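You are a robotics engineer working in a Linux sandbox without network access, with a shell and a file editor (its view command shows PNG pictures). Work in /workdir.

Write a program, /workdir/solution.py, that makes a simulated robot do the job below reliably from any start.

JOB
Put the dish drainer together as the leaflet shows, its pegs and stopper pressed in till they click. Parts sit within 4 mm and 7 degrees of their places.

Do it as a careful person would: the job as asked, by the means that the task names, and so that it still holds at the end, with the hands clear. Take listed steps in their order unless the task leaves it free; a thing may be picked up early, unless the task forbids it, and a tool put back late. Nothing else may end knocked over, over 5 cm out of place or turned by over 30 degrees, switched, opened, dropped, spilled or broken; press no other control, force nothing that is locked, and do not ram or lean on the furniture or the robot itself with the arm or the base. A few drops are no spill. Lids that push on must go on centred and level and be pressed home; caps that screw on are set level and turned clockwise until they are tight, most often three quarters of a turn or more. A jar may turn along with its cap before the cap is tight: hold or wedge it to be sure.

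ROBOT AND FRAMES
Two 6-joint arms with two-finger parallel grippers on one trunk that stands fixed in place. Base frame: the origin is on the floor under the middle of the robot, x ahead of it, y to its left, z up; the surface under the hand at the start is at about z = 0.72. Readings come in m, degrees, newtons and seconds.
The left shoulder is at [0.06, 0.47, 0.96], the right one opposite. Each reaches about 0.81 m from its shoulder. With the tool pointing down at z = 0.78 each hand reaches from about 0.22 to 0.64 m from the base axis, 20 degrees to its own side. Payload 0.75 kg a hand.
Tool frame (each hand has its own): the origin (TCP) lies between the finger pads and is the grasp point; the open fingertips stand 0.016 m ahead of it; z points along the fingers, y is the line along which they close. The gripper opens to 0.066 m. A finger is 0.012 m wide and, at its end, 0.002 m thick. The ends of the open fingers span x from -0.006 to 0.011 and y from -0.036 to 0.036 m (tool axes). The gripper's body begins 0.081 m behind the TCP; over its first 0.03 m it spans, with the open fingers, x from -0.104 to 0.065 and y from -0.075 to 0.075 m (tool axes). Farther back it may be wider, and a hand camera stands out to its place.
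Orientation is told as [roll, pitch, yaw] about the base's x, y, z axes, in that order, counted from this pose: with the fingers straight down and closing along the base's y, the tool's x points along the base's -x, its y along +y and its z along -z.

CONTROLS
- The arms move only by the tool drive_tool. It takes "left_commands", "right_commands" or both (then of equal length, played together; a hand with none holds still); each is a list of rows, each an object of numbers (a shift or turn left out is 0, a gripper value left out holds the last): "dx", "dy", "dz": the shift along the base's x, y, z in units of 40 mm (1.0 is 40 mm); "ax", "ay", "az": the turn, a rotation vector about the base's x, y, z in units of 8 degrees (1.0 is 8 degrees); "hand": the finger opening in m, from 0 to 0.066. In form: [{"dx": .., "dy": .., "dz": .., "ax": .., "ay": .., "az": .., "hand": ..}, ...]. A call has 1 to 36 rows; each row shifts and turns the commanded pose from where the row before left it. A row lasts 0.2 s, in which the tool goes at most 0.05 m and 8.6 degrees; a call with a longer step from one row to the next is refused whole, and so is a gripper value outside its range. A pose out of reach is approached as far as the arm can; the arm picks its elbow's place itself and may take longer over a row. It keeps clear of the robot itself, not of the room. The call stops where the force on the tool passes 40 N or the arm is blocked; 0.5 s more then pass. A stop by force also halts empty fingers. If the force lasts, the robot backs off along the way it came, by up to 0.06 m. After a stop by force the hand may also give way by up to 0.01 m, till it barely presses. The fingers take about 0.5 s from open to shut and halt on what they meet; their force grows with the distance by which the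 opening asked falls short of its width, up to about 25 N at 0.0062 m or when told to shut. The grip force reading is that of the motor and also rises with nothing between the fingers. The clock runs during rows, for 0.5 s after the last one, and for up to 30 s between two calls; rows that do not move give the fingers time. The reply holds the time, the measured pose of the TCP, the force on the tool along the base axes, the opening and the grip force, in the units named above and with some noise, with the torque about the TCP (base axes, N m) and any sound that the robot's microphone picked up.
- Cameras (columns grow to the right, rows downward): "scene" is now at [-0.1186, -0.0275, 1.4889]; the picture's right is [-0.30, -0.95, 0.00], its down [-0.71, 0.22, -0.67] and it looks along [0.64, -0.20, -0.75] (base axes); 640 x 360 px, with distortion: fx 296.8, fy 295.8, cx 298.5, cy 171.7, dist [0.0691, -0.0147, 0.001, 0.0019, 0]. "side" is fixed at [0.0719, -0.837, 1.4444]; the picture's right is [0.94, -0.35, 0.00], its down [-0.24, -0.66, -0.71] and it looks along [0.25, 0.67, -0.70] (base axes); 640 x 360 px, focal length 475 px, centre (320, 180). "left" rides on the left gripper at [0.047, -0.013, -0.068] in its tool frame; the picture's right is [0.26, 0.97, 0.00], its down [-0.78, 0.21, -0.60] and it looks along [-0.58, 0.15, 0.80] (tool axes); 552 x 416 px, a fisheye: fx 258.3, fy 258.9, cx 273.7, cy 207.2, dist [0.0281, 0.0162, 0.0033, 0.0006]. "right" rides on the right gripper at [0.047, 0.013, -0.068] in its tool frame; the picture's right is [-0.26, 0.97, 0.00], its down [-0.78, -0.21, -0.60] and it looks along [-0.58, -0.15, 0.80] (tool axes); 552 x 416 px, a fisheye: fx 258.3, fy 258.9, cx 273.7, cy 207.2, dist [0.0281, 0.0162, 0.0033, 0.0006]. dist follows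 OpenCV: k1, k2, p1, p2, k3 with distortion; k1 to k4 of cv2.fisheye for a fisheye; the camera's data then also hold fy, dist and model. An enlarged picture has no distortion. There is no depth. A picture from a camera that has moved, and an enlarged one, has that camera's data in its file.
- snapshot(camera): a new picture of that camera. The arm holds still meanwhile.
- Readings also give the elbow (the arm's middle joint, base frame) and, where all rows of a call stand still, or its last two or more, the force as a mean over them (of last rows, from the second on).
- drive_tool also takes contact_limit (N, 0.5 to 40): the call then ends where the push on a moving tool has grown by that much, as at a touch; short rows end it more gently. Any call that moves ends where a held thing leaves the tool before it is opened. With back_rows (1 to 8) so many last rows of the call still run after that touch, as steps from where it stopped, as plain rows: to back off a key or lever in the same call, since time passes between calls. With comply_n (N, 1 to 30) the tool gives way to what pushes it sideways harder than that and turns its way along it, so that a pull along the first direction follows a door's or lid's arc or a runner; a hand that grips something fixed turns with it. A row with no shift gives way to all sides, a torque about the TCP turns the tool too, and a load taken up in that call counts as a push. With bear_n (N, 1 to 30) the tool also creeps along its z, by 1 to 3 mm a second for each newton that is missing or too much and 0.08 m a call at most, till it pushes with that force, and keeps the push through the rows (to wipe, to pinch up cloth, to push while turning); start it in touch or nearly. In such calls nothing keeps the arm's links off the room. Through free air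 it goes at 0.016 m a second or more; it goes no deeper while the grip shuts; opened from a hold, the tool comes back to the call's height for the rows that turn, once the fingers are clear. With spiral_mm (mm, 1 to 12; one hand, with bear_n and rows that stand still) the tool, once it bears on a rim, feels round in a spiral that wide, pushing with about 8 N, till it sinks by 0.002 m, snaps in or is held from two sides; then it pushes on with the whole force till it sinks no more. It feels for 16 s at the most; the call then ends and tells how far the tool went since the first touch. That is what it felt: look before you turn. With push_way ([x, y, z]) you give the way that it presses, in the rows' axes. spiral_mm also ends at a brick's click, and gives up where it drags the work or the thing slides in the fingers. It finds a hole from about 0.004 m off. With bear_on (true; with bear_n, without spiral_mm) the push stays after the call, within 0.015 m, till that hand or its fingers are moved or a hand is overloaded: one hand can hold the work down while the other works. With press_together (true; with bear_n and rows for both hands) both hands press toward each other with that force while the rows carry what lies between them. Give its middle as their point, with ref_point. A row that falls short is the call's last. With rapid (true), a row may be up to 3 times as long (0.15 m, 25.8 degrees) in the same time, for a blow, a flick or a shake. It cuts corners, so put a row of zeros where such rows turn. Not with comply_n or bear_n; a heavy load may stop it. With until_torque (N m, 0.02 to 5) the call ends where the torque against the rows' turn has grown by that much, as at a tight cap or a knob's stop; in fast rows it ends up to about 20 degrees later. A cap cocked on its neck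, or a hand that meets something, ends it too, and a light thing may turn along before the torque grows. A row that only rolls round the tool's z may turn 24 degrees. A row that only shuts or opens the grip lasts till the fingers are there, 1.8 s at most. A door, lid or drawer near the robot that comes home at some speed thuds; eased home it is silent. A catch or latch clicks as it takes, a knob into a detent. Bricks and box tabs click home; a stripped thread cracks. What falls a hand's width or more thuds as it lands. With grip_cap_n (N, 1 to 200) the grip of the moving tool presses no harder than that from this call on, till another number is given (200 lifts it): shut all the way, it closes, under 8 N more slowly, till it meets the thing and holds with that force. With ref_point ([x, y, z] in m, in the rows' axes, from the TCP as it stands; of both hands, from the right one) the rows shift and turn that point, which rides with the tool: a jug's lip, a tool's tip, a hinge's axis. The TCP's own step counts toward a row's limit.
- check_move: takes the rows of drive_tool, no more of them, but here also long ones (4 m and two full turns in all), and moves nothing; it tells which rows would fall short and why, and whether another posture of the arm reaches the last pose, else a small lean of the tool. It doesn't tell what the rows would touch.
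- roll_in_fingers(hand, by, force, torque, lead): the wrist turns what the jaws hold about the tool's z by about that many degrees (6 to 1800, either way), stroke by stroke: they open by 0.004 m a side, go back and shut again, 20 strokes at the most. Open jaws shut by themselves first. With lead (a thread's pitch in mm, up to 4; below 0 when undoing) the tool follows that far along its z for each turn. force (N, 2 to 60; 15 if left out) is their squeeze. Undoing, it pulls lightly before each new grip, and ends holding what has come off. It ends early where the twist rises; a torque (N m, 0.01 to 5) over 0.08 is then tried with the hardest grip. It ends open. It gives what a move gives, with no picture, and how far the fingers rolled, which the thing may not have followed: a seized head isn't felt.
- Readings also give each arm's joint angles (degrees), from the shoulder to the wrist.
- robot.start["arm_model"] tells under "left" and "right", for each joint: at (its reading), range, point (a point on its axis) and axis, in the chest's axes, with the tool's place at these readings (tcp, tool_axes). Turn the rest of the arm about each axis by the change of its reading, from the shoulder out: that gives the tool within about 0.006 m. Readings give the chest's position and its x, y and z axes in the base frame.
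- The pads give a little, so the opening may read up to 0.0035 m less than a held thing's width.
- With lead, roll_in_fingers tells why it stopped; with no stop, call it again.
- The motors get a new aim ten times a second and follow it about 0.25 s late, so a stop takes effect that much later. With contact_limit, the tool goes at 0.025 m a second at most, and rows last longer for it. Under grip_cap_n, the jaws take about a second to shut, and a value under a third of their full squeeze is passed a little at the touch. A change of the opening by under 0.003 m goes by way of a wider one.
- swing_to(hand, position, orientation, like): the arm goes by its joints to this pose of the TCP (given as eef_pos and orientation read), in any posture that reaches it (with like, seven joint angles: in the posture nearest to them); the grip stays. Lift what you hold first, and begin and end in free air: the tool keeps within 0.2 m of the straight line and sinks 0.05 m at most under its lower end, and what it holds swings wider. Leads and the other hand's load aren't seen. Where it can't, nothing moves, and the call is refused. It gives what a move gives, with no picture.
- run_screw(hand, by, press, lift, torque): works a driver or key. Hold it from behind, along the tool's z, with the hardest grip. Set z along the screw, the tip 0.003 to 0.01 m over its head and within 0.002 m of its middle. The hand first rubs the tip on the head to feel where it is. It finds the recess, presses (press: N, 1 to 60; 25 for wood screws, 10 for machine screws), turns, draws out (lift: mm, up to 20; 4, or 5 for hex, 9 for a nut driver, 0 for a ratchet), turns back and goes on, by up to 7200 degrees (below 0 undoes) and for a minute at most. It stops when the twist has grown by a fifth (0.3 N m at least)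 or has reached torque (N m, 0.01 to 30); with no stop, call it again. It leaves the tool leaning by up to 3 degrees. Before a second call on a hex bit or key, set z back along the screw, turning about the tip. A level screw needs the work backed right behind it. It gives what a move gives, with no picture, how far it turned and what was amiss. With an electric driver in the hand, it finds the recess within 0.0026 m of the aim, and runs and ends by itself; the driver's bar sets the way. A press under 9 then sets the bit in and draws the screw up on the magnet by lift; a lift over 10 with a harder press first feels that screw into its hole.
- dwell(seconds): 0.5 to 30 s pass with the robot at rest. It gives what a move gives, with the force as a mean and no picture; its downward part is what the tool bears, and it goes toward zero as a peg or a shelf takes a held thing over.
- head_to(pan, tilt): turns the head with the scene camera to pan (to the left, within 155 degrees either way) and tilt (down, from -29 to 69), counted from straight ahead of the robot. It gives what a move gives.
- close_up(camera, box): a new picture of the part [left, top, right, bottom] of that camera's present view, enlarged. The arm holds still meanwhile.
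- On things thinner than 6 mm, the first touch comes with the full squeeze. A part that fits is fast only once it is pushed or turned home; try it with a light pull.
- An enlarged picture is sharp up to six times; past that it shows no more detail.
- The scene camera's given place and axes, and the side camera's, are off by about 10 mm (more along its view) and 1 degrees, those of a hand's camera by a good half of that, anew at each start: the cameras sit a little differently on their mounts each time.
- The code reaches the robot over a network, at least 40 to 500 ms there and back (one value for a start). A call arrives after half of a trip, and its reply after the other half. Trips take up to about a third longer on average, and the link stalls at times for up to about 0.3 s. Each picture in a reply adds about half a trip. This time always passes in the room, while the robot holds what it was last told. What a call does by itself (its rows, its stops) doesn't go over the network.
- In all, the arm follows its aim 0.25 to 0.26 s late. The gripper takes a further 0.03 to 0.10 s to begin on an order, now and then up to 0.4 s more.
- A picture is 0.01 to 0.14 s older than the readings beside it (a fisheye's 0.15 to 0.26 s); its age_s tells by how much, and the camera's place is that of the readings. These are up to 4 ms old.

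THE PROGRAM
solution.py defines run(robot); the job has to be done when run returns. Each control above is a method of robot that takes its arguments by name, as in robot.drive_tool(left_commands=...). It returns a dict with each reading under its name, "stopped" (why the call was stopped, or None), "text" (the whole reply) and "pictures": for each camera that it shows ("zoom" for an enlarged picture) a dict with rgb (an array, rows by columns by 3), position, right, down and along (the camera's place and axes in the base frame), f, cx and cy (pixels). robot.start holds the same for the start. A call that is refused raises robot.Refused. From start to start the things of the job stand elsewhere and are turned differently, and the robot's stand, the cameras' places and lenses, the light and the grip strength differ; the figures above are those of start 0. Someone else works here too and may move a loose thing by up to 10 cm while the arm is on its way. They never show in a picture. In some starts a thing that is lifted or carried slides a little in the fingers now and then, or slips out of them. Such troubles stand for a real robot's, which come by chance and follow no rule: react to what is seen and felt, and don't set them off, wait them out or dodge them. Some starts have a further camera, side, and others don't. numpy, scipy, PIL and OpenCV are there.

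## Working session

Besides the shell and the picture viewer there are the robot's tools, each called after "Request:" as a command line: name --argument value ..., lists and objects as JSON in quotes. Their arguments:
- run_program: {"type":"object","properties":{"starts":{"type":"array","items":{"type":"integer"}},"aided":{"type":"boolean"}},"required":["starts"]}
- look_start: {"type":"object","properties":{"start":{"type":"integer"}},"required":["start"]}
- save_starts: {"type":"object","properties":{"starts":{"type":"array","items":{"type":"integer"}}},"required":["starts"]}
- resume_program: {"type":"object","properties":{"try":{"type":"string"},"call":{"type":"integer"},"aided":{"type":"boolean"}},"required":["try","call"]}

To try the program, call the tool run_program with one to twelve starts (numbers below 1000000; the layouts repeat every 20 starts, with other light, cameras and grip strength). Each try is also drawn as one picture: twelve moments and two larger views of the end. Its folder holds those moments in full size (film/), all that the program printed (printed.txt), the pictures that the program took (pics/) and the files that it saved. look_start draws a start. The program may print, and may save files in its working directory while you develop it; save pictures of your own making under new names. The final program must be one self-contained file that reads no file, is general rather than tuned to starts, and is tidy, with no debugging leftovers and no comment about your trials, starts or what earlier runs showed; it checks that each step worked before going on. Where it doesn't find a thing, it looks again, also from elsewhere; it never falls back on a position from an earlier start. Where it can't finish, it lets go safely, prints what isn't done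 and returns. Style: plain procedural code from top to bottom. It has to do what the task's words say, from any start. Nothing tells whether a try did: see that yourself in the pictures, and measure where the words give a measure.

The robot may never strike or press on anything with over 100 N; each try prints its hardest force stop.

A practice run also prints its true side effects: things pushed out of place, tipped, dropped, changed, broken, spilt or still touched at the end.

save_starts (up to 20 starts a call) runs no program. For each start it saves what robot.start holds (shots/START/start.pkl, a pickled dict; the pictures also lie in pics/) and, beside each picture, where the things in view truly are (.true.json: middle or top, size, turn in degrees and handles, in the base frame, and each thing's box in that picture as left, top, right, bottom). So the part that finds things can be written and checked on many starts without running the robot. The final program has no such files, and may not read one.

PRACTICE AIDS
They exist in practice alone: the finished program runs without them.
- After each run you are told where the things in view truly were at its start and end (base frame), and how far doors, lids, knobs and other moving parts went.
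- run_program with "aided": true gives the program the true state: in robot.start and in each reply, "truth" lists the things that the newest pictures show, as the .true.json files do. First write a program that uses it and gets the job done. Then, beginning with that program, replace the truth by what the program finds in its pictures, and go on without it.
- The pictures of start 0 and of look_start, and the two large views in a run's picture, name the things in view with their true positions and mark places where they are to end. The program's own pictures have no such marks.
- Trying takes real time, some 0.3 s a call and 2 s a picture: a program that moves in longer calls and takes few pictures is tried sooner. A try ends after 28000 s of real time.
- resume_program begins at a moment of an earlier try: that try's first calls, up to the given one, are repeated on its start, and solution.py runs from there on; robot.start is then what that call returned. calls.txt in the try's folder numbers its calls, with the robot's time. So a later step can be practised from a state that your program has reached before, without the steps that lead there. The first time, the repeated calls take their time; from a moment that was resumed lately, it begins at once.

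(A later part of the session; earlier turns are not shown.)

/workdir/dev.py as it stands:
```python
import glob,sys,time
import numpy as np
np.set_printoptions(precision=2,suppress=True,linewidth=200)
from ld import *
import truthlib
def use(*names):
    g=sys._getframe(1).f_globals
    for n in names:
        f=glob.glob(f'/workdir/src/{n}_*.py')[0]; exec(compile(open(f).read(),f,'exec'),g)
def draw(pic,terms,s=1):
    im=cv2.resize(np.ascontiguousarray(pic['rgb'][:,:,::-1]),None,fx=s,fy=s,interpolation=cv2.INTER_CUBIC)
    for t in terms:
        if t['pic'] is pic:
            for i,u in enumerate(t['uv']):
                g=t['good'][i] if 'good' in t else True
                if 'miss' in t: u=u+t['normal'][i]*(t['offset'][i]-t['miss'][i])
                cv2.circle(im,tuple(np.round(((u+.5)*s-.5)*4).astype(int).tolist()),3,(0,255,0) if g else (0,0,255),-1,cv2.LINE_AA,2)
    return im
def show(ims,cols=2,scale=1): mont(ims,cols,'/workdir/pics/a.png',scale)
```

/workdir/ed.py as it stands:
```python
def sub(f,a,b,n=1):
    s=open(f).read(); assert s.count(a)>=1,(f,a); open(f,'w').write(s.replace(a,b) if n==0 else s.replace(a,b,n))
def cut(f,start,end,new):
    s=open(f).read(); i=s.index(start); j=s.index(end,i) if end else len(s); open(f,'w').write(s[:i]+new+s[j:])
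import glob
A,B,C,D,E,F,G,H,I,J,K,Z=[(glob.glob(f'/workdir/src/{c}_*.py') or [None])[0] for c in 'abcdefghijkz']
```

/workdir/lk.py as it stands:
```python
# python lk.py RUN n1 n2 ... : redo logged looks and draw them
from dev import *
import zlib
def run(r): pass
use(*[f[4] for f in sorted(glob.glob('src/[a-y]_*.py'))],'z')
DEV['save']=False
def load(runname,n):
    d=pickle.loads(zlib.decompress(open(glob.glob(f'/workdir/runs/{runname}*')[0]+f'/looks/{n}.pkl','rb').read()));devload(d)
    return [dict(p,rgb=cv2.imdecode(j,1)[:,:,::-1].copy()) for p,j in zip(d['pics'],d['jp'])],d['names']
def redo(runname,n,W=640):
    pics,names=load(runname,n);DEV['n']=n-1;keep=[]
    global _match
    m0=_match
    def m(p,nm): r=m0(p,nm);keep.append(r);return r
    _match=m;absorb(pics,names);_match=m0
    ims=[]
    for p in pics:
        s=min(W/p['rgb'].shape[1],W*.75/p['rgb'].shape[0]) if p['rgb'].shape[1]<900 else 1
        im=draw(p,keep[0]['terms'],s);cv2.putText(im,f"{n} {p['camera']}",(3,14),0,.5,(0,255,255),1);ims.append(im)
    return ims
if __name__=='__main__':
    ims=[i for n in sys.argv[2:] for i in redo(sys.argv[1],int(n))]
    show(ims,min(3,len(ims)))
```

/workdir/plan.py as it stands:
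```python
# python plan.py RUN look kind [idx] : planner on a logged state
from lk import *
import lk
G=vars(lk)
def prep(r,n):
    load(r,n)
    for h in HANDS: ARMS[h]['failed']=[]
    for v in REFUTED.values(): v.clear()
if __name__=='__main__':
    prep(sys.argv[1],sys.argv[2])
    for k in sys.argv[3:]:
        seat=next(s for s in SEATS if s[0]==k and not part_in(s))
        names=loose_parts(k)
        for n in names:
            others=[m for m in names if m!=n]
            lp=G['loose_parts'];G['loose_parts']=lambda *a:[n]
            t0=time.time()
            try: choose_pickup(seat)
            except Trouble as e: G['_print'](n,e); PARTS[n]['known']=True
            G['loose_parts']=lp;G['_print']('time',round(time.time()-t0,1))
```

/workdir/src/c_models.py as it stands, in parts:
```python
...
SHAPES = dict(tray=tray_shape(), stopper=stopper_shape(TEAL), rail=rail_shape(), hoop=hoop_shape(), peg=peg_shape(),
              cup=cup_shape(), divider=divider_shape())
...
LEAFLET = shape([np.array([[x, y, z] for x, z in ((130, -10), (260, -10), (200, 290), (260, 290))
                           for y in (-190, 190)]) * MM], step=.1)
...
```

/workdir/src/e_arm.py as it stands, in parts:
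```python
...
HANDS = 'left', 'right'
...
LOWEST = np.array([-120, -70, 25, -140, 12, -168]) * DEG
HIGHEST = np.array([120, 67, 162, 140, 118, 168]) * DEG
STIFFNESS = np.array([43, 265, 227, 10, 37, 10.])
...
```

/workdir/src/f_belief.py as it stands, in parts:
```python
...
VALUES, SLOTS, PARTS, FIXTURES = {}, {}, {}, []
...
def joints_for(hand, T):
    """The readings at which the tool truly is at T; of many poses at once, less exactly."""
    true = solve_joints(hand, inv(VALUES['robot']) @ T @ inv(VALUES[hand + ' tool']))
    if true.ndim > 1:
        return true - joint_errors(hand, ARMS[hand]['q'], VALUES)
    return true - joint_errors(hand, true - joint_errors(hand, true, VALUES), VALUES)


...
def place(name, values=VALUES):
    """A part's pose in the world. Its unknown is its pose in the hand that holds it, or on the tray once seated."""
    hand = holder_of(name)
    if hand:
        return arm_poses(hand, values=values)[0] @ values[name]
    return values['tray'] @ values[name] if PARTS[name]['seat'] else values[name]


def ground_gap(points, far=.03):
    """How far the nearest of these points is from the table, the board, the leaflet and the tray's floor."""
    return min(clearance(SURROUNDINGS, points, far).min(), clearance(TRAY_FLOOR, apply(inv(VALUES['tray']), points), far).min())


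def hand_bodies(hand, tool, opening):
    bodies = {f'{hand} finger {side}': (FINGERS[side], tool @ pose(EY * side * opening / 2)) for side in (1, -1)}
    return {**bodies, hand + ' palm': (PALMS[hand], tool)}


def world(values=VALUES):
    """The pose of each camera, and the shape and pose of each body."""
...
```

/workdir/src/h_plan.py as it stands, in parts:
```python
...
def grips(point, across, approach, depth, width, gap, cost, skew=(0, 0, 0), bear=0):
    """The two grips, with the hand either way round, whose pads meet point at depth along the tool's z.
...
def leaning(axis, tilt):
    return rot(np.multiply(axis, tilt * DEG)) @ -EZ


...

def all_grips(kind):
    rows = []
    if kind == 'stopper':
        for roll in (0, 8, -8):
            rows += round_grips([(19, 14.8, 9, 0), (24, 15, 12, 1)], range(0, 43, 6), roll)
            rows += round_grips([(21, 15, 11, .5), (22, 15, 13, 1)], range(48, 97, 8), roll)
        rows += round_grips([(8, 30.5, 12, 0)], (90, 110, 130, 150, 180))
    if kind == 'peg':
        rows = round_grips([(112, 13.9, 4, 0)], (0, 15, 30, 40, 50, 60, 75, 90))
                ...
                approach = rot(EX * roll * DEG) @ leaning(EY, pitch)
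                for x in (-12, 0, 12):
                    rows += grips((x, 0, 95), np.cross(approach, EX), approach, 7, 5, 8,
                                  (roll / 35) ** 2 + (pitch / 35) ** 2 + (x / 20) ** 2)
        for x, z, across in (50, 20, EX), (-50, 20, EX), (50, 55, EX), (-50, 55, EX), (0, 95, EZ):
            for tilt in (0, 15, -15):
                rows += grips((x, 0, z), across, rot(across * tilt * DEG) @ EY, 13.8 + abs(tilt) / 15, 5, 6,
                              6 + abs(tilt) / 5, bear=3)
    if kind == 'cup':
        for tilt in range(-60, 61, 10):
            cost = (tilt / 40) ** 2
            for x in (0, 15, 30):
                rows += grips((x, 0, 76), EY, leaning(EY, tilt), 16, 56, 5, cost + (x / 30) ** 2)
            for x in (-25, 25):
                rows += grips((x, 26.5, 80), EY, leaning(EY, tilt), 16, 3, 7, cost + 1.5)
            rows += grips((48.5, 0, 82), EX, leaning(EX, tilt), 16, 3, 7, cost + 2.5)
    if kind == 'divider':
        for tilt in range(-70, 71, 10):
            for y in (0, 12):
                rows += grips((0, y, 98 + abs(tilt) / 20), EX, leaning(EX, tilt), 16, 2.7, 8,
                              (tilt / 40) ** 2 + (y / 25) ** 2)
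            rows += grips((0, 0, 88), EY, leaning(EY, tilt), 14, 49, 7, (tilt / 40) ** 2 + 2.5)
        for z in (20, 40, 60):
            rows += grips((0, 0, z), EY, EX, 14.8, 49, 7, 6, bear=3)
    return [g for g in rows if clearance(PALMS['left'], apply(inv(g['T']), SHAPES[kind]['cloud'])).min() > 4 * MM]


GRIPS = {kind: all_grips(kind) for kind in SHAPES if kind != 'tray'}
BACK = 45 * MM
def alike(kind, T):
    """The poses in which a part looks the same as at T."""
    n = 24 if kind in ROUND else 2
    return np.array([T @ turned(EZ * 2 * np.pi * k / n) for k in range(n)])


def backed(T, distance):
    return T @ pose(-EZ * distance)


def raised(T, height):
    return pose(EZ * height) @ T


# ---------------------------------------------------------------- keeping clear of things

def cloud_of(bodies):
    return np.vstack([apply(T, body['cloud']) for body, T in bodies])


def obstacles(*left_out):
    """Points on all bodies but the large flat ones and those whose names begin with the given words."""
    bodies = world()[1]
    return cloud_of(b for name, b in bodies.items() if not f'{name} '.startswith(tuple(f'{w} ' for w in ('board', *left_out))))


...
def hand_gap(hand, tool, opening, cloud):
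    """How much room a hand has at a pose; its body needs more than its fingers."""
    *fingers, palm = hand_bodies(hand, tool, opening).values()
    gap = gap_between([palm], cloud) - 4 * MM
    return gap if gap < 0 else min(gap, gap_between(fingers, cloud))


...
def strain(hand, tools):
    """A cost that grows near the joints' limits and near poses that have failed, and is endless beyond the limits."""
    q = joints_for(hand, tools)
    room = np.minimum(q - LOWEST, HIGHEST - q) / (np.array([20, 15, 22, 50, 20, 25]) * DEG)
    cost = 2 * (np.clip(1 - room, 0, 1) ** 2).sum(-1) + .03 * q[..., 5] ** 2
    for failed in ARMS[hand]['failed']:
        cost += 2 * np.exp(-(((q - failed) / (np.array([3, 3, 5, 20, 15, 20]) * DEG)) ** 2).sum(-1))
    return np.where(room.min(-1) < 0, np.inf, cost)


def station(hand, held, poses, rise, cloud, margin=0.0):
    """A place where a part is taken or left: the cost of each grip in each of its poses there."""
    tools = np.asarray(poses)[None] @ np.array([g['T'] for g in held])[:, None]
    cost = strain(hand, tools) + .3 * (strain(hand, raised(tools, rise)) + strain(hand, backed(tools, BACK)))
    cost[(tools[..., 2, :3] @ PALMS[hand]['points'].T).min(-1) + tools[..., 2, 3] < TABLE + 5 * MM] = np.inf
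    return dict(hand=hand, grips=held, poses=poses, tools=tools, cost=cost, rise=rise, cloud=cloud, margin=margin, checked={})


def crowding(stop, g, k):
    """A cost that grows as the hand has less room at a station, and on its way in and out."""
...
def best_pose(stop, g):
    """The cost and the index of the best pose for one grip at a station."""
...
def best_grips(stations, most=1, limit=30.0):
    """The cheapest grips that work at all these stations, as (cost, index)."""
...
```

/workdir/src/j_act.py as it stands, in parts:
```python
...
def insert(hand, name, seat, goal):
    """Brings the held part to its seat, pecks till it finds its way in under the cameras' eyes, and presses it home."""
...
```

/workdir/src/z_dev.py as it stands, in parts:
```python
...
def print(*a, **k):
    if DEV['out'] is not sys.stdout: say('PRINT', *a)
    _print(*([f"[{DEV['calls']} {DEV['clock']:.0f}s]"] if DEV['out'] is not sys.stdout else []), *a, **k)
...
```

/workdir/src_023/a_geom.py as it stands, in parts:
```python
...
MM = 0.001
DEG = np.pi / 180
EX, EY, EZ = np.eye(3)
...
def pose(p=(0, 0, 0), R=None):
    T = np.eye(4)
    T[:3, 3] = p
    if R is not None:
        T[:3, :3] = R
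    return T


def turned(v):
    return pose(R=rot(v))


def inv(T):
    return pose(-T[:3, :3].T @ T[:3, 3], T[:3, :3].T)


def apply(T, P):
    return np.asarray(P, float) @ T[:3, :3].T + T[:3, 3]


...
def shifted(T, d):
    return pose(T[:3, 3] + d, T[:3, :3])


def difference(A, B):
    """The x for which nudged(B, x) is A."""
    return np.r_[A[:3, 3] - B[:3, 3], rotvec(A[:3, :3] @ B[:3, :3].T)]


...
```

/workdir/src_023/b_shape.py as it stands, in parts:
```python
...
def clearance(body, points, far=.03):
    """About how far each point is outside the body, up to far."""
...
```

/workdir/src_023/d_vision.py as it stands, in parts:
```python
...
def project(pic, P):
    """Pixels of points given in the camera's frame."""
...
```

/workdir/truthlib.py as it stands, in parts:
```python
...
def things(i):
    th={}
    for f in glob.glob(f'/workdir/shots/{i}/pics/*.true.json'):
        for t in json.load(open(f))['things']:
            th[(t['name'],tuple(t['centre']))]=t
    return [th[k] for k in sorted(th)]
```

```bash
cd /workdir && cat > /tmp/e3.py <<'EOF'
import sys; sys.path.insert(0,'/workdir')
from ed import *
cut(H,"    if kind == 'cup':\n","    if kind == 'divider':","""    if kind == 'cup':
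        for tilt in range(-60, 61, 10):
            cost = (tilt / 40) ** 2
            for x in (0, 15, 30):
                rows += grips((x, 0, 76), EY, leaning(EY, tilt), 16, 56, 5, cost + (x / 30) ** 2)
            for along, yaw in product((-1, 0, 1), (0, 14, -14, 26, -26)):
                z, gap = 80 + abs(tilt) / 10, 7 + abs(yaw) / 4
                rows += grips((25 * along, 26.5, z), EY, leaning(EY, tilt), 16, 3, gap, cost + 1.5, EZ * yaw)
                rows += grips((48.5, 13 * along, z + 1), EX, leaning(EX, tilt), 16, 3, gap, cost + 2.5, EZ * yaw)
        rows = [g for g in rows if finger_room(kind, g) > 2.5 * MM]
""")
cut(H,"def backed(T, distance):","# ---------------------------------------------------------------- keeping clear","")
sub(H,"def all_grips(kind):",'''def finger_room(kind, grip):
    """How far the open fingers keep from a part on their way to a grip."""
    bodies = [body for d in (0, 12, 30) for body in hand_bodies('left', backed(grip['T'], d * MM), grip['opening']).values()]
    return min(clearance(body, apply(inv(T), SHAPES[kind]['cloud'])).min() for body, T in bodies)


def all_grips(kind):''')
sub(A,"def difference(A, B):",'''def raised(T, height):
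    return pose(EZ * height) @ T


def backed(T, distance):
    """T moved back along its own z."""
    return T @ pose(-EZ * distance)


def difference(A, B):''')
EOF
python /tmp/e3.py; sed -n '/^GRIPS/,/^def cloud_of/p' src/h_plan.py; cat > /tmp/cupmap.py <<'EOF'
import sys; sys.path.insert(0,'/workdir')
from plan import *
P=G['_print']
prep('023_start252',26)
P(len(GRIPS['cup']))
T0=place('cup 1');P(T0[:3,3],apply(inv(VALUES['robot']),T0[:3,3]))
for dx in (-.03,0,.02):
  row=[]
  for yaw in range(0,180,15):
    T=shifted(T0@turned(EZ*yaw*DEG),EX*dx)
    st=station('right',GRIPS['cup'],alike('cup',T),.025,obstacles(*HANDS,'cup 1'))
    b=best_grips([st],1)
    if b:
        c,g=b[0];k=best_pose(st,g)[1];q=joints_for('right',st['tools'][g,k])/DEG
        row.append(f"{yaw}:{c:.1f}")
        if dx==0: P(yaw,round(c,1),GRIPS['cup'][g]['point']/MM,GRIPS['cup'][g]['T'][:3,2],q.round())
    else: row.append(f'{yaw}:-')
  P(dx,' '.join(row))
EOF
python /tmp/cupmap.py; python plan.py 023_start252 26 cup
```

```text
GRIPS = {kind: all_grips(kind) for kind in SHAPES if kind != 'tray'}
BACK = 45 * MM


def alike(kind, T):
    """The poses in which a part looks the same as at T."""
    n = 24 if kind in ROUND else 2
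    return np.array([T @ turned(EZ * 2 * np.pi * k / n) for k in range(n)])


# ---------------------------------------------------------------- keeping clear of things

def cloud_of(bodies):
487
[ 0.18 -0.3  -0.01] [ 0.78 -0.27  0.73]
-0.03 0:7.3 15:11.2 30:7.6 45:6.4 60:3.2 75:4.3 90:5.6 105:7.6 120:- 135:20.9 150:20.7 165:9.8
0 0:- 15:- 30:- 45:- 60:- 75:- 90:- 105:- 120:- 135:- 150:- 165:-
0.02 0:- 15:- 30:- 45:- 60:- 75:- 90:- 105:- 120:- 135:- 150:- 165:-
cup 1 no hand can take a cup
time 0.0
```

```bash
cd /workdir && cat > /tmp/cupdbg.py <<'EOF'
import sys; sys.path.insert(0,'/workdir')
from plan import *
P=G['_print']
prep('023_start252',26)
T=place('cup 1');P(T)
st=station('right',GRIPS['cup'],alike('cup',T),.025,obstacles(*HANDS,'cup 1'))
own=np.array([g['cost'] for g in GRIPS['cup']])
tot=st['cost']+own[:,None]
P(np.isfinite(tot).sum())
bodies=world()[1]
for i in np.argsort(tot.ravel())[:14]:
    g,k=np.unravel_index(i,tot.shape);tool=st['tools'][g,k]
    hb=hand_bodies('right',tool,GRIPS['cup'][g]['opening'])
    near=sorted((round(min(clearance(b,apply(inv(U),cloud_of([bb]))).min() for d in (0,.022,.045) for b,U in hand_bodies('right',backed(tool,d),GRIPS['cup'][g]['opening']).values())/MM,1),n) for n,bb in bodies.items() if n!='cup 1' and not n.startswith(('right','left','board')))[:2]
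    P(round(tot[g,k],1),GRIPS['cup'][g]['point']/MM,tool[:3,2],(joints_for('right',tool)/DEG).round(),crowding(st,g,k),near)
for n in PARTS: P(n,place(n)[:3,3]/MM)
EOF
python /tmp/cupdbg.py; grep -n -E "PICK|PRINT|=====" runs/023_start252/out.txt | tail -20 | cut -c1-200
```

```text
[[-0.68 -0.73 -0.01  0.18]
 [ 0.73 -0.68 -0.   -0.3 ]
 [-0.01 -0.01  1.   -0.01]
 [ 0.    0.    0.    1.  ]]
1
6.8 [ 48.5 -13.   86. ] [ 0.57  0.52 -0.63] [ 13.  67.  39.  39.  38. -56.] inf [(np.float64(-8.4), 'peg 3'), (np.float64(-7.1), 'peg 2')]
inf [48.5 13.  86. ] [-0.66 -0.37 -0.65] [ 21.  80.  12. -14. 141. 167.] inf [(np.float64(30.0), 'divider 1'), (np.float64(30.0), 'holder 0')]
inf [48.5 13.  86. ] [ 0.68  0.37 -0.63] [  8.  80.  12.  21.  45. -31.] 0.3207138014831383 [(np.float64(8.1), 'peg 2'), (np.float64(30.0), 'divider 1')]
inf [ 0.  0. 76.] [ 0.6  -0.63 -0.49] [ 30.  84.  12. -64.  78. -92.] inf [(np.float64(18.9), 'tray'), (np.float64(29.7), 'peg 2')]
inf [ 0.  0. 76.] [-0.58  0.64 -0.51] [  4.  83.  12.  48. 123.  65.] 0.0 [(np.float64(30.0), 'divider 1'), (np.float64(30.0), 'holder 0')]
inf [ 0.  0. 76.] [ 0.6  -0.63 -0.49] [ 30.  84.  12. -64.  77.  88.] inf [(np.float64(29.4), 'peg 2'), (np.float64(30.0), 'divider 1')]
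inf [ 0.  0. 76.] [-0.58  0.64 -0.51] [   4.   82.   12.   48.  123. -115.] 0.0 [(np.float64(30.0), 'divider 1'), (np.float64(30.0), 'holder 0')]
inf [15.  0. 76.] [ 0.6  -0.63 -0.49] [ 31.  84.  12. -64.  79. -91.] inf [(np.float64(16.3), 'tray'), (np.float64(30.0), 'divider 1')]
inf [15.  0. 76.] [-0.58  0.64 -0.51] [  3.  83.  12.  48. 123.  64.] 0.0 [(np.float64(30.0), 'divider 1'), (np.float64(30.0), 'holder 0')]
inf [ 0.  26.5 85. ] [ 0.38 -0.67 -0.64] [ 28.  80.  12. -54.  90. -89.] inf [(np.float64(30.0), 'divider 1'), (np.float64(30.0), 'holder 0')]
inf [ 0.  26.5 85. ] [-0.36  0.67 -0.65] [  5.  80.  12.  44. 110.  74.] 0.0 [(np.float64(30.0), 'divider 1'), (np.float64(30.0), 'holder 0')]
inf [ 0.  26.5 85. ] [ 0.38 -0.67 -0.64] [ 28.  80.  12. -54.  90.  91.] inf [(np.float64(30.0), 'divider 1'), (np.float64(30.0), 'holder 0')]
inf [ 0.  26.5 85. ] [-0.36  0.67 -0.65] [   5.   80.   12.   44.  110. -106.] 0.0 [(np.float64(30.0), 'divider 1'), (np.float64(30.0), 'holder 0')]
inf [48.5  0.  86. ] [-0.73 -0.22 -0.65] [  19.   80.   12.   -2.  142. -177.] inf [(np.float64(30.0), 'divider 1'), (np.float64(30.0), 'holder 0')]
tray [0. 0. 0.]
peg 1 [ -36.08 -344.14    0.06]
peg 2 [  81.91 -343.59    1.74]
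peg 3 [  25.02 -344.46   -0.03]
divider 1 [ -51.42 -244.63   -0.  ]
cup 1 [ 184.43 -303.96   -9.41]
hoop 1 [ 69.34 281.22  -0.  ]
hoop 2 [107.48 281.33  -0.03]
hoop 3 [-85.33 279.95  -0.01]
hoop 4 [ 31.52 281.55  -0.03]
hoop 5 [ -7.15 280.87  -0.03]
hoop 6 [-45.11 280.79  -0.09]
rail 1 [-201.26  118.22   -1.83]
rail 2 [-189.16 -287.91   -0.17]
stopper 1 [ -70.1 -116.     6.3]
370:[457 817s] ===== ('peg', 1)
399:[489 896s] ===== ('peg', 2)
401:[490 896s] PICK right peg 3 cost 8.1 [ 0.  0. 50.] z [ 0.44  0.75 -0.49] at [  24.73 -344.64    1.14] axis [-0.02  0.    1.  ]
409:[501 924s] ===== ('peg', 2)
421:[515 954s] ===== ('peg', 2)
440:[535 998s] ===== ('peg', 0)
442:[536 998s] PICK right peg 2 cost 3.9 [  0.   0. 112.] z [ 0.55  0.54 -0.64] at [  82.88 -343.89    2.89] axis [-0.02  0.    1.  ]
450:[546 1015s] ===== ('peg', 0)
470:[568 1062s] ===== ('cup', 0)
472:[569 1062s] PICK right cup 1 cost 11.9 [48.5  0.  82. ] z [ 0.57  0.52 -0.63] at [ 183.19 -303.39   -8.55] axis [-0.01 -0.    1.  ]
485:[580 1086s] PRINT Trouble: the right arm cannot reach there
489:[585 1105s] ===== ('cup', 0)
492:[586 1105s] PRINT Trouble: no hand can take a cup
496:[590 1113s] ===== ('cup', 0)
500:[603 1113s] PRINT Trouble: no hand can take a cup
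504:[609 1144s] ===== ('cup', 0)
508:[622 1144s] PRINT Trouble: no hand can take a cup
512:[626 1169s] PRINT GAVE UP ('cup', 0)
520:[632 1169s] PRINT Not done: cup 1, divider 1
521:[632 1169s] PRINT cpu 256
```

```bash
cd /workdir && cat > /tmp/cup2.py <<'EOF'
import sys; sys.path.insert(0,'/workdir')
from plan import *
P=G['_print']
s=pickle.load(open('shots/0/start.pkl','rb'));P([j['range'] for j in s['arm_model']['right']['joints']] if 'joints' in s['arm_model']['right'] else s['arm_model']['right'])
for tilt in (40,50,60,70):
  for y,z in ((-13,86),(-17,87),(-13,88),(-17,89),(-20,88)):
    P(tilt,y,z,[round(min(finger_room('cup',g) for g in grips((48.5,y,z),EX,leaning(EX,tilt),16,3,7+abs(yaw)/4,0,EZ*yaw))/MM,1) for yaw in (0,14,-14,26,-26)],[round(max(finger_room('cup',g) for g in grips((48.5,y,z),EX,leaning(EX,tilt),16,3,7+abs(yaw)/4,0,EZ*yaw))/MM,1) for yaw in (0,14,-14,26,-26)],leaning(EX,tilt))
EOF
python /tmp/cup2.py
```

```text
{'at': [34.97, 9.11, 0.0, 81.29, -0.05, 90.29, 34.87], 'range': [[-175.0, 175.0], [-104.0, 70.0], [0.0, 0.0], [2.0, 178.0], [-175.0, 175.0], [-105.0, 126.0], [-175.0, 175.0]], 'point': [[0.06, -0.47, -0.048], [0.06, -0.47, 0.0], [0.06, -0.47, 0.0], [0.1471, -0.4091, 0.2868], [0.311, -0.2944, 0.2854], [0.393, -0.2371, 0.2846], [0.392, -0.2379, 0.1799]], 'axis': [[0.0, 0.0, 1.0], [-0.5732, 0.8194, 0.0], [0.0, 0.0, 0.0], [-0.5732, 0.8194, 0.0], [0.8194, 0.5731, -0.0071], [-0.5732, 0.8194, -0.0008], [-0.0095, -0.0077, -0.9999]], 'slides': [False, False, False, False, False, False, False], 'tcp': [0.3911, -0.2387, 0.0849], 'tool_axes': [[-1.0, -0.001, 0.0088], [-0.0011, 1.0, -0.0077], [-0.0087, -0.0077, -0.9999]]}
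40 -13 86 [np.float64(-2.8), np.float64(-2.6), np.float64(-1.8), np.float64(-1.9), np.float64(-0.2)] [np.float64(-2.8), np.float64(-2.6), np.float64(-1.7), np.float64(-1.9), np.float64(1.2)] [ 0.    0.64 -0.77]
40 -17 87 [np.float64(-3.0), np.float64(-2.0), np.float64(-2.5), np.float64(-1.3), np.float64(-0.9)] [np.float64(-3.0), np.float64(-2.0), np.float64(-2.2), np.float64(-1.1), np.float64(-0.8)] [ 0.    0.64 -0.77]
40 -13 88 [np.float64(-3.0), np.float64(-2.8), np.float64(-0.3), np.float64(-2.0), np.float64(1.0)] [np.float64(-3.0), np.float64(-2.8), np.float64(-0.2), np.float64(-2.0), np.float64(2.4)] [ 0.    0.64 -0.77]
40 -17 89 [np.float64(-2.5), np.float64(-2.1), np.float64(-0.9), np.float64(-1.1), np.float64(-0.5)] [np.float64(-2.5), np.float64(-2.1), np.float64(-0.7), np.float64(-1.1), np.float64(0.7)] [ 0.    0.64 -0.77]
40 -20 88 [np.float64(-2.0), np.float64(-1.5), np.float64(-2.2), np.float64(-0.5), np.float64(-2.2)] [np.float64(-2.0), np.float64(-1.5), np.float64(-2.2), np.float64(-0.4), np.float64(-1.8)] [ 0.    0.64 -0.77]
50 -13 86 [np.float64(-2.9), np.float64(-2.6), np.float64(-3.6), np.float64(-2.0), np.float64(-2.3)] [np.float64(-2.9), np.float64(-2.6), np.float64(-3.6), np.float64(-2.0), np.float64(-1.8)] [ 0.    0.77 -0.64]
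50 -17 87 [np.float64(-2.9), np.float64(-2.0), np.float64(-3.0), np.float64(-1.1), np.float64(-3.8)] [np.float64(-2.9), np.float64(-2.0), np.float64(-3.0), np.float64(-0.9), np.float64(-3.5)] [ 0.    0.77 -0.64]
50 -13 88 [np.float64(-2.9), np.float64(-2.7), np.float64(-2.2), np.float64(-2.0), np.float64(-1.9)] [np.float64(-2.9), np.float64(-2.7), np.float64(-2.1), np.float64(-2.0), np.float64(-0.7)] [ 0.    0.77 -0.64]
50 -17 89 [np.float64(-2.7), np.float64(-2.1), np.float64(-3.1), np.float64(-1.0), np.float64(-2.1)] [np.float64(-2.7), np.float64(-2.1), np.float64(-3.1), np.float64(-1.0), np.float64(-1.7)] [ 0.    0.77 -0.64]
50 -20 88 [np.float64(-2.1), np.float64(-1.5), np.float64(-2.4), np.float64(-0.2), np.float64(-2.3)] [np.float64(-2.1), np.float64(-1.5), np.float64(-2.4), np.float64(-0.0), np.float64(-2.3)] [ 0.    0.77 -0.64]
60 -13 86 [np.float64(-3.0), np.float64(-2.6), np.float64(-3.9), np.float64(-2.1), np.float64(-4.9)] [np.float64(-3.0), np.float64(-2.6), np.float64(-3.9), np.float64(-2.1), np.float64(-4.9)] [ 0.    0.87 -0.5 ]
60 -17 87 [np.float64(-2.9), np.float64(-2.0), np.float64(-2.9), np.float64(-1.0), np.float64(-4.3)] [np.float64(-2.9), np.float64(-2.0), np.float64(-2.9), np.float64(-1.0), np.float64(-4.3)] [ 0.    0.87 -0.5 ]
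60 -13 88 [np.float64(-2.9), np.float64(-2.7), np.float64(-3.5), np.float64(-2.0), np.float64(-3.8)] [np.float64(-2.9), np.float64(-2.7), np.float64(-3.5), np.float64(-2.0), np.float64(-3.3)] [ 0.    0.87 -0.5 ]
60 -17 89 [np.float64(-2.8), np.float64(-2.1), np.float64(-3.0), np.float64(-1.0), np.float64(-3.9)] [np.float64(-2.8), np.float64(-2.1), np.float64(-3.0), np.float64(-1.0), np.float64(-3.9)] [ 0.    0.87 -0.5 ]
60 -20 88 [np.float64(-2.0), np.float64(-1.6), np.float64(-2.5), np.float64(0.1), np.float64(-2.5)] [np.float64(-2.0), np.float64(-1.6), np.float64(-2.5), np.float64(0.1), np.float64(-2.5)] [ 0.    0.87 -0.5 ]
70 -13 86 [np.float64(-3.0), np.float64(-2.7), np.float64(-3.9), np.float64(-2.2), np.float64(-5.2)] [np.float64(-3.0), np.float64(-2.7), np.float64(-3.9), np.float64(-2.2), np.float64(-5.2)] [ 0.    0.94 -0.34]
70 -17 87 [np.float64(-3.0), np.float64(-2.1), np.float64(-3.2), np.float64(-1.0), np.float64(-4.5)] [np.float64(-3.0), np.float64(-2.1), np.float64(-3.2), np.float64(-1.0), np.float64(-4.5)] [ 0.    0.94 -0.34]
70 -13 88 [np.float64(-2.9), np.float64(-2.7), np.float64(-3.7), np.float64(-2.1), np.float64(-4.9)] [np.float64(-2.9), np.float64(-2.7), np.float64(-3.7), np.float64(-2.1), np.float64(-4.9)] [ 0.    0.94 -0.34]
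70 -17 89 [np.float64(-2.8), np.float64(-2.1), np.float64(-3.0), np.float64(-0.9), np.float64(-4.2)] [np.float64(-2.8), np.float64(-2.1), np.float64(-3.0), np.float64(-0.9), np.float64(-4.2)] [ 0.    0.94 -0.34]
70 -20 88 [np.float64(-1.8), np.float64(-1.7), np.float64(-2.5), np.float64(0.0), np.float64(-2.4)] [np.float64(-1.8), np.float64(-1.7), np.float64(-2.5), np.float64(0.0), np.float64(-2.4)] [ 0.    0.94 -0.34]
```

```bash
cd /workdir && cat > /tmp/e4.py <<'EOF'
import sys; sys.path.insert(0,'/workdir')
from ed import *
cut(H,"            for along, yaw in product((-1, 0, 1)","        rows = [g for g in rows if finger_room","""            for along, (yaw, roll) in product((-1, 0, 1), ((0, 0), (15, 0), (-15, 0), (0, 15), (0, 28))):
                z, gap = 80 + abs(tilt) / 10, 7 + abs(yaw + roll) / 4
                rows += grips((25 * along, 26.5, z), EY, leaning(EY, tilt), 16, 3, gap, cost + 1.5, (-roll, 0, yaw))
                rows += grips((48.5, 13 * along, z + 1), EX, leaning(EX, tilt), 16, 3, gap, cost + 2.5, (0, roll, yaw))
""")
sub(E,"HIGHEST = np.array([120, 67, 162","HIGHEST = np.array([120, 68.5, 162")
EOF
python /tmp/e4.py; sed -i "s/^T0=place/for n in ('peg 1','peg 2','peg 3'): PARTS[n]['known']=False\nT0=place/" /tmp/cupmap.py; python /tmp/cupmap.py; grep -n -E "PICK|PRINT|=====|survey" runs/023_start242/out.txt | head -20 | cut -c1-200
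```

```text
582
[ 0.18 -0.3  -0.01] [ 0.78 -0.27  0.73]
-0.03 0:4.3 15:4.9 30:2.7 45:1.6 60:1.4 75:1.5 90:2.3 105:4.5 120:4.4 135:4.2 150:5.2 165:4.4
0 6.3 [ 48.5 -13.   86. ] [ 0.   -0.77 -0.64] [ 13.  67.  39.  39.  38. -56.]
15 8.4 [25.  26.5 84. ] [-0.64 -0.2  -0.74] [ 23.  64.  41. -39.  47.  79.]
30 5.0 [30.  0. 76.] [-0.77  0.   -0.64] [ 26.  68.  40. -52.  45.  71.]
45 2.9 [15.  0. 76.] [-0.77  0.   -0.64] [ 21.  63.  49. -44.  28.  53.]
60 2.5 [30.  0. 76.] [-0.64  0.   -0.77] [16. 61. 48. -6. 33.  5.]
75 2.9 [30.  0. 76.] [-0.64  0.   -0.77] [ 12.  63.  44.  16.  38. -27.]
90 4.0 [30.  0. 76.] [-0.77  0.   -0.64] [  6.  64.  46.  46.  39. 112.]
105 9.1 [48.5  0.  85. ] [-0.2   0.64 -0.74] [ 19.  63.  43. -37.  44.  76.]
120 6.7 [48.5 13.  86. ] [ 0.    0.77 -0.64] [ 19.  68.  38. -47.  42.  62.]
135 5.8 [48.5 13.  86. ] [ 0.    0.77 -0.64] [ 15.  65.  43. -32.  29.  38.]
150 7.3 [48.5 13.  86. ] [ 0.    0.77 -0.64] [11. 68. 36.  1. 28. -5.]
165 6.0 [ 48.5 -13.   86. ] [ 0.   -0.77 -0.64] [ 17.  66.  42.  19.  27. -27.]
0 0:6.3 15:8.4 30:5.0 45:2.9 60:2.5 75:2.9 90:4.0 105:9.1 120:6.7 135:5.8 150:7.3 165:6.0
0.02 0:11.4 15:19.1 30:8.7 45:4.0 60:4.3 75:3.9 90:10.2 105:19.0 120:11.2 135:22.6 150:- 165:22.3
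3:[15 6s] survey 1
5:[15 6s] surveyed; missing []
18:[29 84s] ===== ('stopper', 0)
23:[33 84s] PRINT Trouble: no hand can take a stopper
25:[33 84s] ===== ('stopper', 0)
30:[49 84s] survey 2
31:[49 84s] surveyed; missing []
32:[49 84s] PRINT Trouble: no hand can take a stopper
34:[49 84s] ===== ('stopper', 0)
39:[65 84s] survey 3
40:[65 84s] surveyed; missing []
41:[65 84s] PRINT Trouble: no hand can take a stopper
43:[65 84s] ===== ('stopper', 0)
48:[81 84s] survey 4
49:[81 84s] surveyed; missing []
50:[81 84s] PRINT Trouble: no hand can take a stopper
52:[81 84s] PRINT GAVE UP ('stopper', 0)
53:[81 84s] ===== ('rail', 0)
57:[96 84s] survey 5
58:[96 84s] surveyed; missing []
```

```bash
cd /workdir && python - <<'EOF'
import sys; sys.path.insert(0,'/workdir')
from ed import *
sub(H,"cost = 2 * (np.clip(1 - room, 0, 1) ** 2).sum(-1) + .03 * q[..., 5] ** 2","cost = (2 * np.clip(1 - room, 0, 1) ** 2 + 3 * np.clip(1 - 4 * room, 0, 1) ** 2).sum(-1) + .03 * q[..., 5] ** 2")
EOF
cat > /tmp/stdbg.py <<'EOF'
import sys; sys.path.insert(0,'/workdir')
from plan import *
P=G['_print']
prep(sys.argv[1],sys.argv[2])
T=place('stopper 1');P(T,apply(inv(VALUES['robot']),T[:3,3]))
st=station('right',GRIPS['stopper'],alike('stopper',T),.025,obstacles(*HANDS,'stopper 1'))
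own=np.array([g['cost'] for g in GRIPS['stopper']])
tot=st['cost']+own[:,None]
P(np.isfinite(tot).sum())
bodies=world()[1];rows=[]
for i in np.argsort(tot.ravel())[:np.isfinite(tot).sum()]:
    g,k=np.unravel_index(i,tot.shape);tool=st['tools'][g,k];op=GRIPS['stopper'][g]['opening']
    near=sorted((round(float(min(clearance(b,apply(inv(U),cloud_of([bb]))).min()-(.004 if 'palm' in nm else 0) for d in (0,.022,.045) for nm,(b,U) in hand_bodies('right',backed(tool,d),op).items())/MM),1),n) for n,bb in bodies.items() if n!='stopper 1' and n.startswith(('peg','holder','tray','div','cup')))[:2]
    gr=min(ground_gap(apply(U,b['points'])) for b,U in hand_bodies('right',tool,op).values())/MM
    rows.append((min(near[0][0],gr),round(tot[g,k],1),GRIPS['stopper'][g]['point']/MM,tool[:3,2],(joints_for('right',tool)/DEG).round(),crowding(st,g,k),round(gr,1),near))
for r in sorted(rows,key=lambda r:-r[0])[:10]: P(*r)
P('ground ok:');
for r in sorted(rows,key=lambda r:-r[6])[:6]: P(*r)
for n in PARTS: P(n,place(n)[:3,3]/MM)
EOF
python /tmp/stdbg.py 023_start242 15; python - <<'EOF'
import sys; sys.path.insert(0,'/workdir')
from lk import *
pics,_=load('023_start242','s1');im=pics[0]['rgb'][:,:,::-1];cv2.imwrite('/workdir/pics/a.png',cv2.resize(im,None,fx=.6,fy=.6,interpolation=cv2.INTER_AREA))
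EOF
```

```text
[[-0.02 -0.66  0.76  0.13]
 [ 1.    0.    0.03 -0.31]
 [-0.02  0.76  0.65 -0.  ]
 [ 0.    0.    0.    1.  ]] [ 0.67 -0.34  0.71]
233
4.080917313868752 8.2 [ 0.  0. 22.] [ 0.55 -0.5  -0.67] [ 22.  67.  50. -50.  58.  63.] inf 4.1 [(6.8, 'peg 1'), (12.7, 'peg 2')]
3.9 9.1 [ 0.  0. 22.] [ 0.55 -0.5  -0.67] [ 22.  67.  51. -50.  57.  72.] inf 4.2 [(3.9, 'peg 1'), (12.6, 'peg 2')]
3.7617246961365036 9.8 [ 0.  0. 22.] [ 0.55 -0.51 -0.66] [ 22.  67.  50. -50.  58.  55.] inf 3.8 [(8.2, 'peg 1'), (14.7, 'peg 2')]
2.974221589186726 9.7 [ 0.  0. 21.] [ 0.55 -0.51 -0.66] [ 22.  68.  50. -50.  58.  55.] inf 3.0 [(7.9, 'peg 1'), (14.7, 'peg 2')]
2.2396745359749506 8.9 [ 0.  0. 21.] [ 0.55 -0.5  -0.67] [ 22.  67.  51. -50.  57.  72.] inf 2.2 [(3.5, 'peg 1'), (12.4, 'peg 2')]
2.0926879173911503 8.0 [ 0.  0. 21.] [ 0.55 -0.5  -0.67] [ 22.  67.  50. -50.  58.  63.] inf 2.1 [(6.8, 'peg 1'), (12.7, 'peg 2')]
-0.4 9.5 [ 0.  0. 22.] [ 0.55 -0.5  -0.67] [  23.   67.   51.  -50.   58. -108.] inf 9.3 [(-0.4, 'divider 1'), (3.9, 'peg 1')]
-1.1 9.4 [ 0.  0. 21.] [ 0.55 -0.5  -0.67] [  22.   67.   51.  -51.   58. -108.] inf 7.8 [(-1.1, 'divider 1'), (3.5, 'peg 1')]
-8.0 8.4 [ 0.  0. 21.] [ 0.55 -0.5  -0.67] [  23.   67.   50.  -51.   58. -116.] inf 5.3 [(-8.0, 'divider 1'), (6.8, 'peg 1')]
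-8.0 8.5 [ 0.  0. 22.] [ 0.55 -0.5  -0.67] [  23.   67.   50.  -51.   58. -116.] inf 4.3 [(-8.0, 'divider 1'), (6.8, 'peg 1')]
ground ok:
-11.4 7.9 [ 0.  0. 22.] [ 0.26 -0.01 -0.97] [10. 68. 36.  3. 64.  9.] inf 15.2 [(-11.4, 'peg 1'), (16.7, 'peg 2')]
-18.7 10.1 [ 0.  0. 22.] [ 0.39 -0.01 -0.92] [  11.   60.   54.   -2.   46. -167.] inf 15.1 [(-18.7, 'peg 1'), (1.3, 'peg 2')]
-18.8 5.9 [ 0.  0. 22.] [ 0.51 -0.01 -0.86] [  12.   56.   66.   -9.   31. -159.] inf 14.7 [(-18.8, 'peg 1'), (-0.3, 'peg 3')]
-15.5 12.7 [ 0.  0. 22.] [ 0.26  0.05 -0.96] [  10.   66.   40.    6.   61. -167.] inf 14.7 [(-15.5, 'peg 1'), (4.4, 'peg 2')]
-18.7 4.0 [ 0.  0. 22.] [ 0.39 -0.01 -0.92] [11. 60. 53. -1. 46. 12.] inf 14.5 [(-18.7, 'peg 1'), (16.3, 'peg 2')]
-18.7 6.4 [ 0.  0. 22.] [ 0.63 -0.   -0.78] [  12.   54.   74.  -30.   19. -138.] inf 14.4 [(-18.7, 'peg 1'), (-15.7, 'peg 2')]
tray [0. 0. 0.]
peg 1 [  84.57 -344.47    0.03]
peg 2 [  24.2  -344.35    0.04]
peg 3 [ -36.25 -343.96    0.05]
divider 1 [ -51.69 -244.75    0.01]
cup 1 [-117.49 -332.16    1.64]
hoop 1 [ 69.04 281.22  -0.03]
hoop 2 [108.   281.53  -0.06]
hoop 3 [ 31.02 281.28   0.07]
hoop 4 [-82.95 280.96  -0.04]
hoop 5 [-45.22 280.73  -0.07]
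hoop 6 [ -7.14 280.75   0.01]
rail 1 [-165.19 -134.85   -0.07]
rail 2 [-165.47  135.16    0.04]
stopper 1 [ 131.29 -307.36   -4.54]
```

View /workdir/pics/a.png

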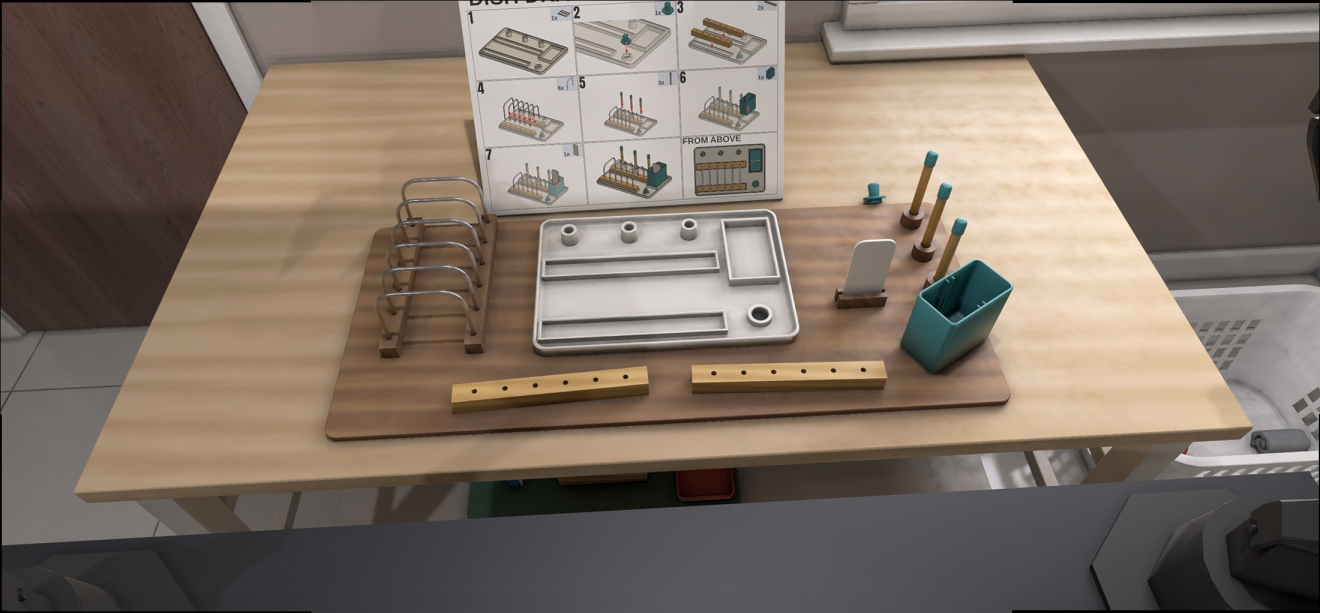

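```bash
cd /workdir && cat > /tmp/stdbg2.py <<'EOF'
import sys; sys.path.insert(0,'/workdir')
from plan import *
P=G['_print']
prep(sys.argv[1],sys.argv[2])
T=place('stopper 1');cloud=obstacles(*HANDS,'stopper 1')
st=station('right',GRIPS['stopper'],alike('stopper',T),.025,cloud)
own=np.array([g['cost'] for g in GRIPS['stopper']])
tot=st['cost']+own[:,None];rows=[]
for i in np.argsort(tot.ravel())[:np.isfinite(tot).sum()]:
    g,k=np.unravel_index(i,tot.shape);tool=st['tools'][g,k];op=GRIPS['stopper'][g]['opening']
    gaps=np.array([hand_gap('right',U,op,cloud) for U in (tool,backed(tool,BACK/2),backed(tool,BACK),raised(tool,.025))])/MM
    rows.append((gaps.min(),round(tot[g,k],1),GRIPS['stopper'][g]['point']/MM,tool[:3,2],(joints_for('right',tool)/DEG).round(),gaps,tool,op))
for r in sorted(rows,key=lambda r:-r[0])[:6]:
    P(*r[1:6]);tool,op=r[6:]
    for d in (0,BACK):
        hb=hand_bodies('right',backed(tool,d),op)
        P('    ',[(nm[6:],n,round(float(x)/MM,1)) for nm,(b,U) in hb.items() for n,bb in list(world()[1].items())+[('leaflet',(LEAFLET,np.eye(4)))] if n!='stopper 1' and not n.startswith(HANDS) for x in [min(clearance(b,apply(inv(U),cloud_of([bb]))).min(),clearance(bb[0],apply(inv(bb[1])@U,b['points'])).min())] if x<.009])
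EOF
python /tmp/stdbg2.py 023_start242 15
```

```text
9.1 [ 0.  0. 22.] [ 0.55 -0.5  -0.67] [ 22.  67.  51. -50.  57.  72.] [ 0.23  7.54 23.08  5.52]
     [('palm', 'board', 4.2), ('palm', 'peg 1', 7.9), ('palm', 'leaflet', 8.8)]
     []
8.2 [ 0.  0. 22.] [ 0.55 -0.5  -0.67] [ 22.  67.  50. -50.  58.  63.] [ 0.08 10.85 21.51  1.04]
     [('palm', 'board', 4.1), ('palm', 'leaflet', 4.1)]
     []
9.8 [ 0.  0. 22.] [ 0.55 -0.51 -0.66] [ 22.  67.  50. -50.  58.  55.] [-0.24  5.83 18.22  5.44]
     [('palm', 'board', 5.1), ('palm', 'leaflet', 3.8)]
     []
9.5 [ 0.  0. 22.] [ 0.55 -0.5  -0.67] [  23.   67.   51.  -50.   58. -108.] [ 3.89 -0.37 -0.37  4.8 ]
     [('palm', 'peg 1', 7.9), ('palm', 'divider 1', 8.8), ('palm', 'leaflet', 8.8)]
     [('palm', 'divider 1', 3.6)]
9.7 [ 0.  0. 21.] [ 0.55 -0.51 -0.66] [ 22.  68.  50. -50.  58.  55.] [-1.03  6.87 17.44  4.65]
     [('palm', 'board', 3.1), ('palm', 'leaflet', 3.0)]
     []
9.4 [ 0.  0. 21.] [ 0.55 -0.5  -0.67] [  22.   67.   51.  -51.   58. -108.] [ 3.52 -1.14 -1.14  5.53]
     [('palm', 'board', 7.8), ('palm', 'peg 1', 7.5), ('palm', 'leaflet', 8.9)]
     [('palm', 'divider 1', 2.9)]
```

```bash
cd /workdir && cat truthlib.py | head -30; python - <<'EOF'
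import sys; sys.path.insert(0,'/workdir')
import truthlib,numpy as np
for i in (0,2,5,12,14,19):
    th=truthlib.things(i)
    B=np.add([t['centre'] for t in th if t['name']=='cup divider'][0],[.05,.245,0]);B[2]=.73
    print(i,sorted({t['name'] for t in th}) if i==0 else '',[(t['name'],((np.array(t['centre'])-B)*1000).round(),t['size'],t['yaw'],t['tilt']) for t in th if 'leaf' in t['name'] or 'instr' in t['name'] or 'manual' in t['name']])
EOF
```

```text
import json,pickle,glob
def things(i):
    th={}
    for f in glob.glob(f'/workdir/shots/{i}/pics/*.true.json'):
        for t in json.load(open(f))['things']:
            th[(t['name'],tuple(t['centre']))]=t
    return [th[k] for k in sorted(th)]
0 ['bamboo rail', 'cup divider', 'cutlery cup', 'drain stopper', 'drainer base', 'glass peg', 'oak work board', 'plate hoop'] []
2  []
5  []
12  []
14  []
19  []
```

```bash
cd /workdir && cat > /tmp/leaf.py <<'EOF'
import sys; sys.path.insert(0,'/workdir')
from lk import *
ims=[]
for r in ('240','242','252','254','259','247'):
    pics,_=load('023_start'+r,'s1');load('023_start'+r,15);p=pics[0];cam=world()[0]['scene']
    im=p['rgb'][:,:,::-1].copy();uv=project(p,apply(inv(cam),LEAFLET['points']))
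    for a in range(8):
        for b in range(a):
            if (abs(LEAFLET['points'][a]-LEAFLET['points'][b])>1e-6).sum()==1 or (a-b==4 and b<2): cv2.line(im,tuple(uv[a].astype(int).tolist()),tuple(uv[b].astype(int).tolist()),(0,0,255),2)
    x0=int(uv[:2,0].mean());ims.append(im[:520,max(0,x0-420):x0+420].copy())
show(ims,3,.6)
EOF
python /tmp/leaf.py
```

```text
(no output)
```

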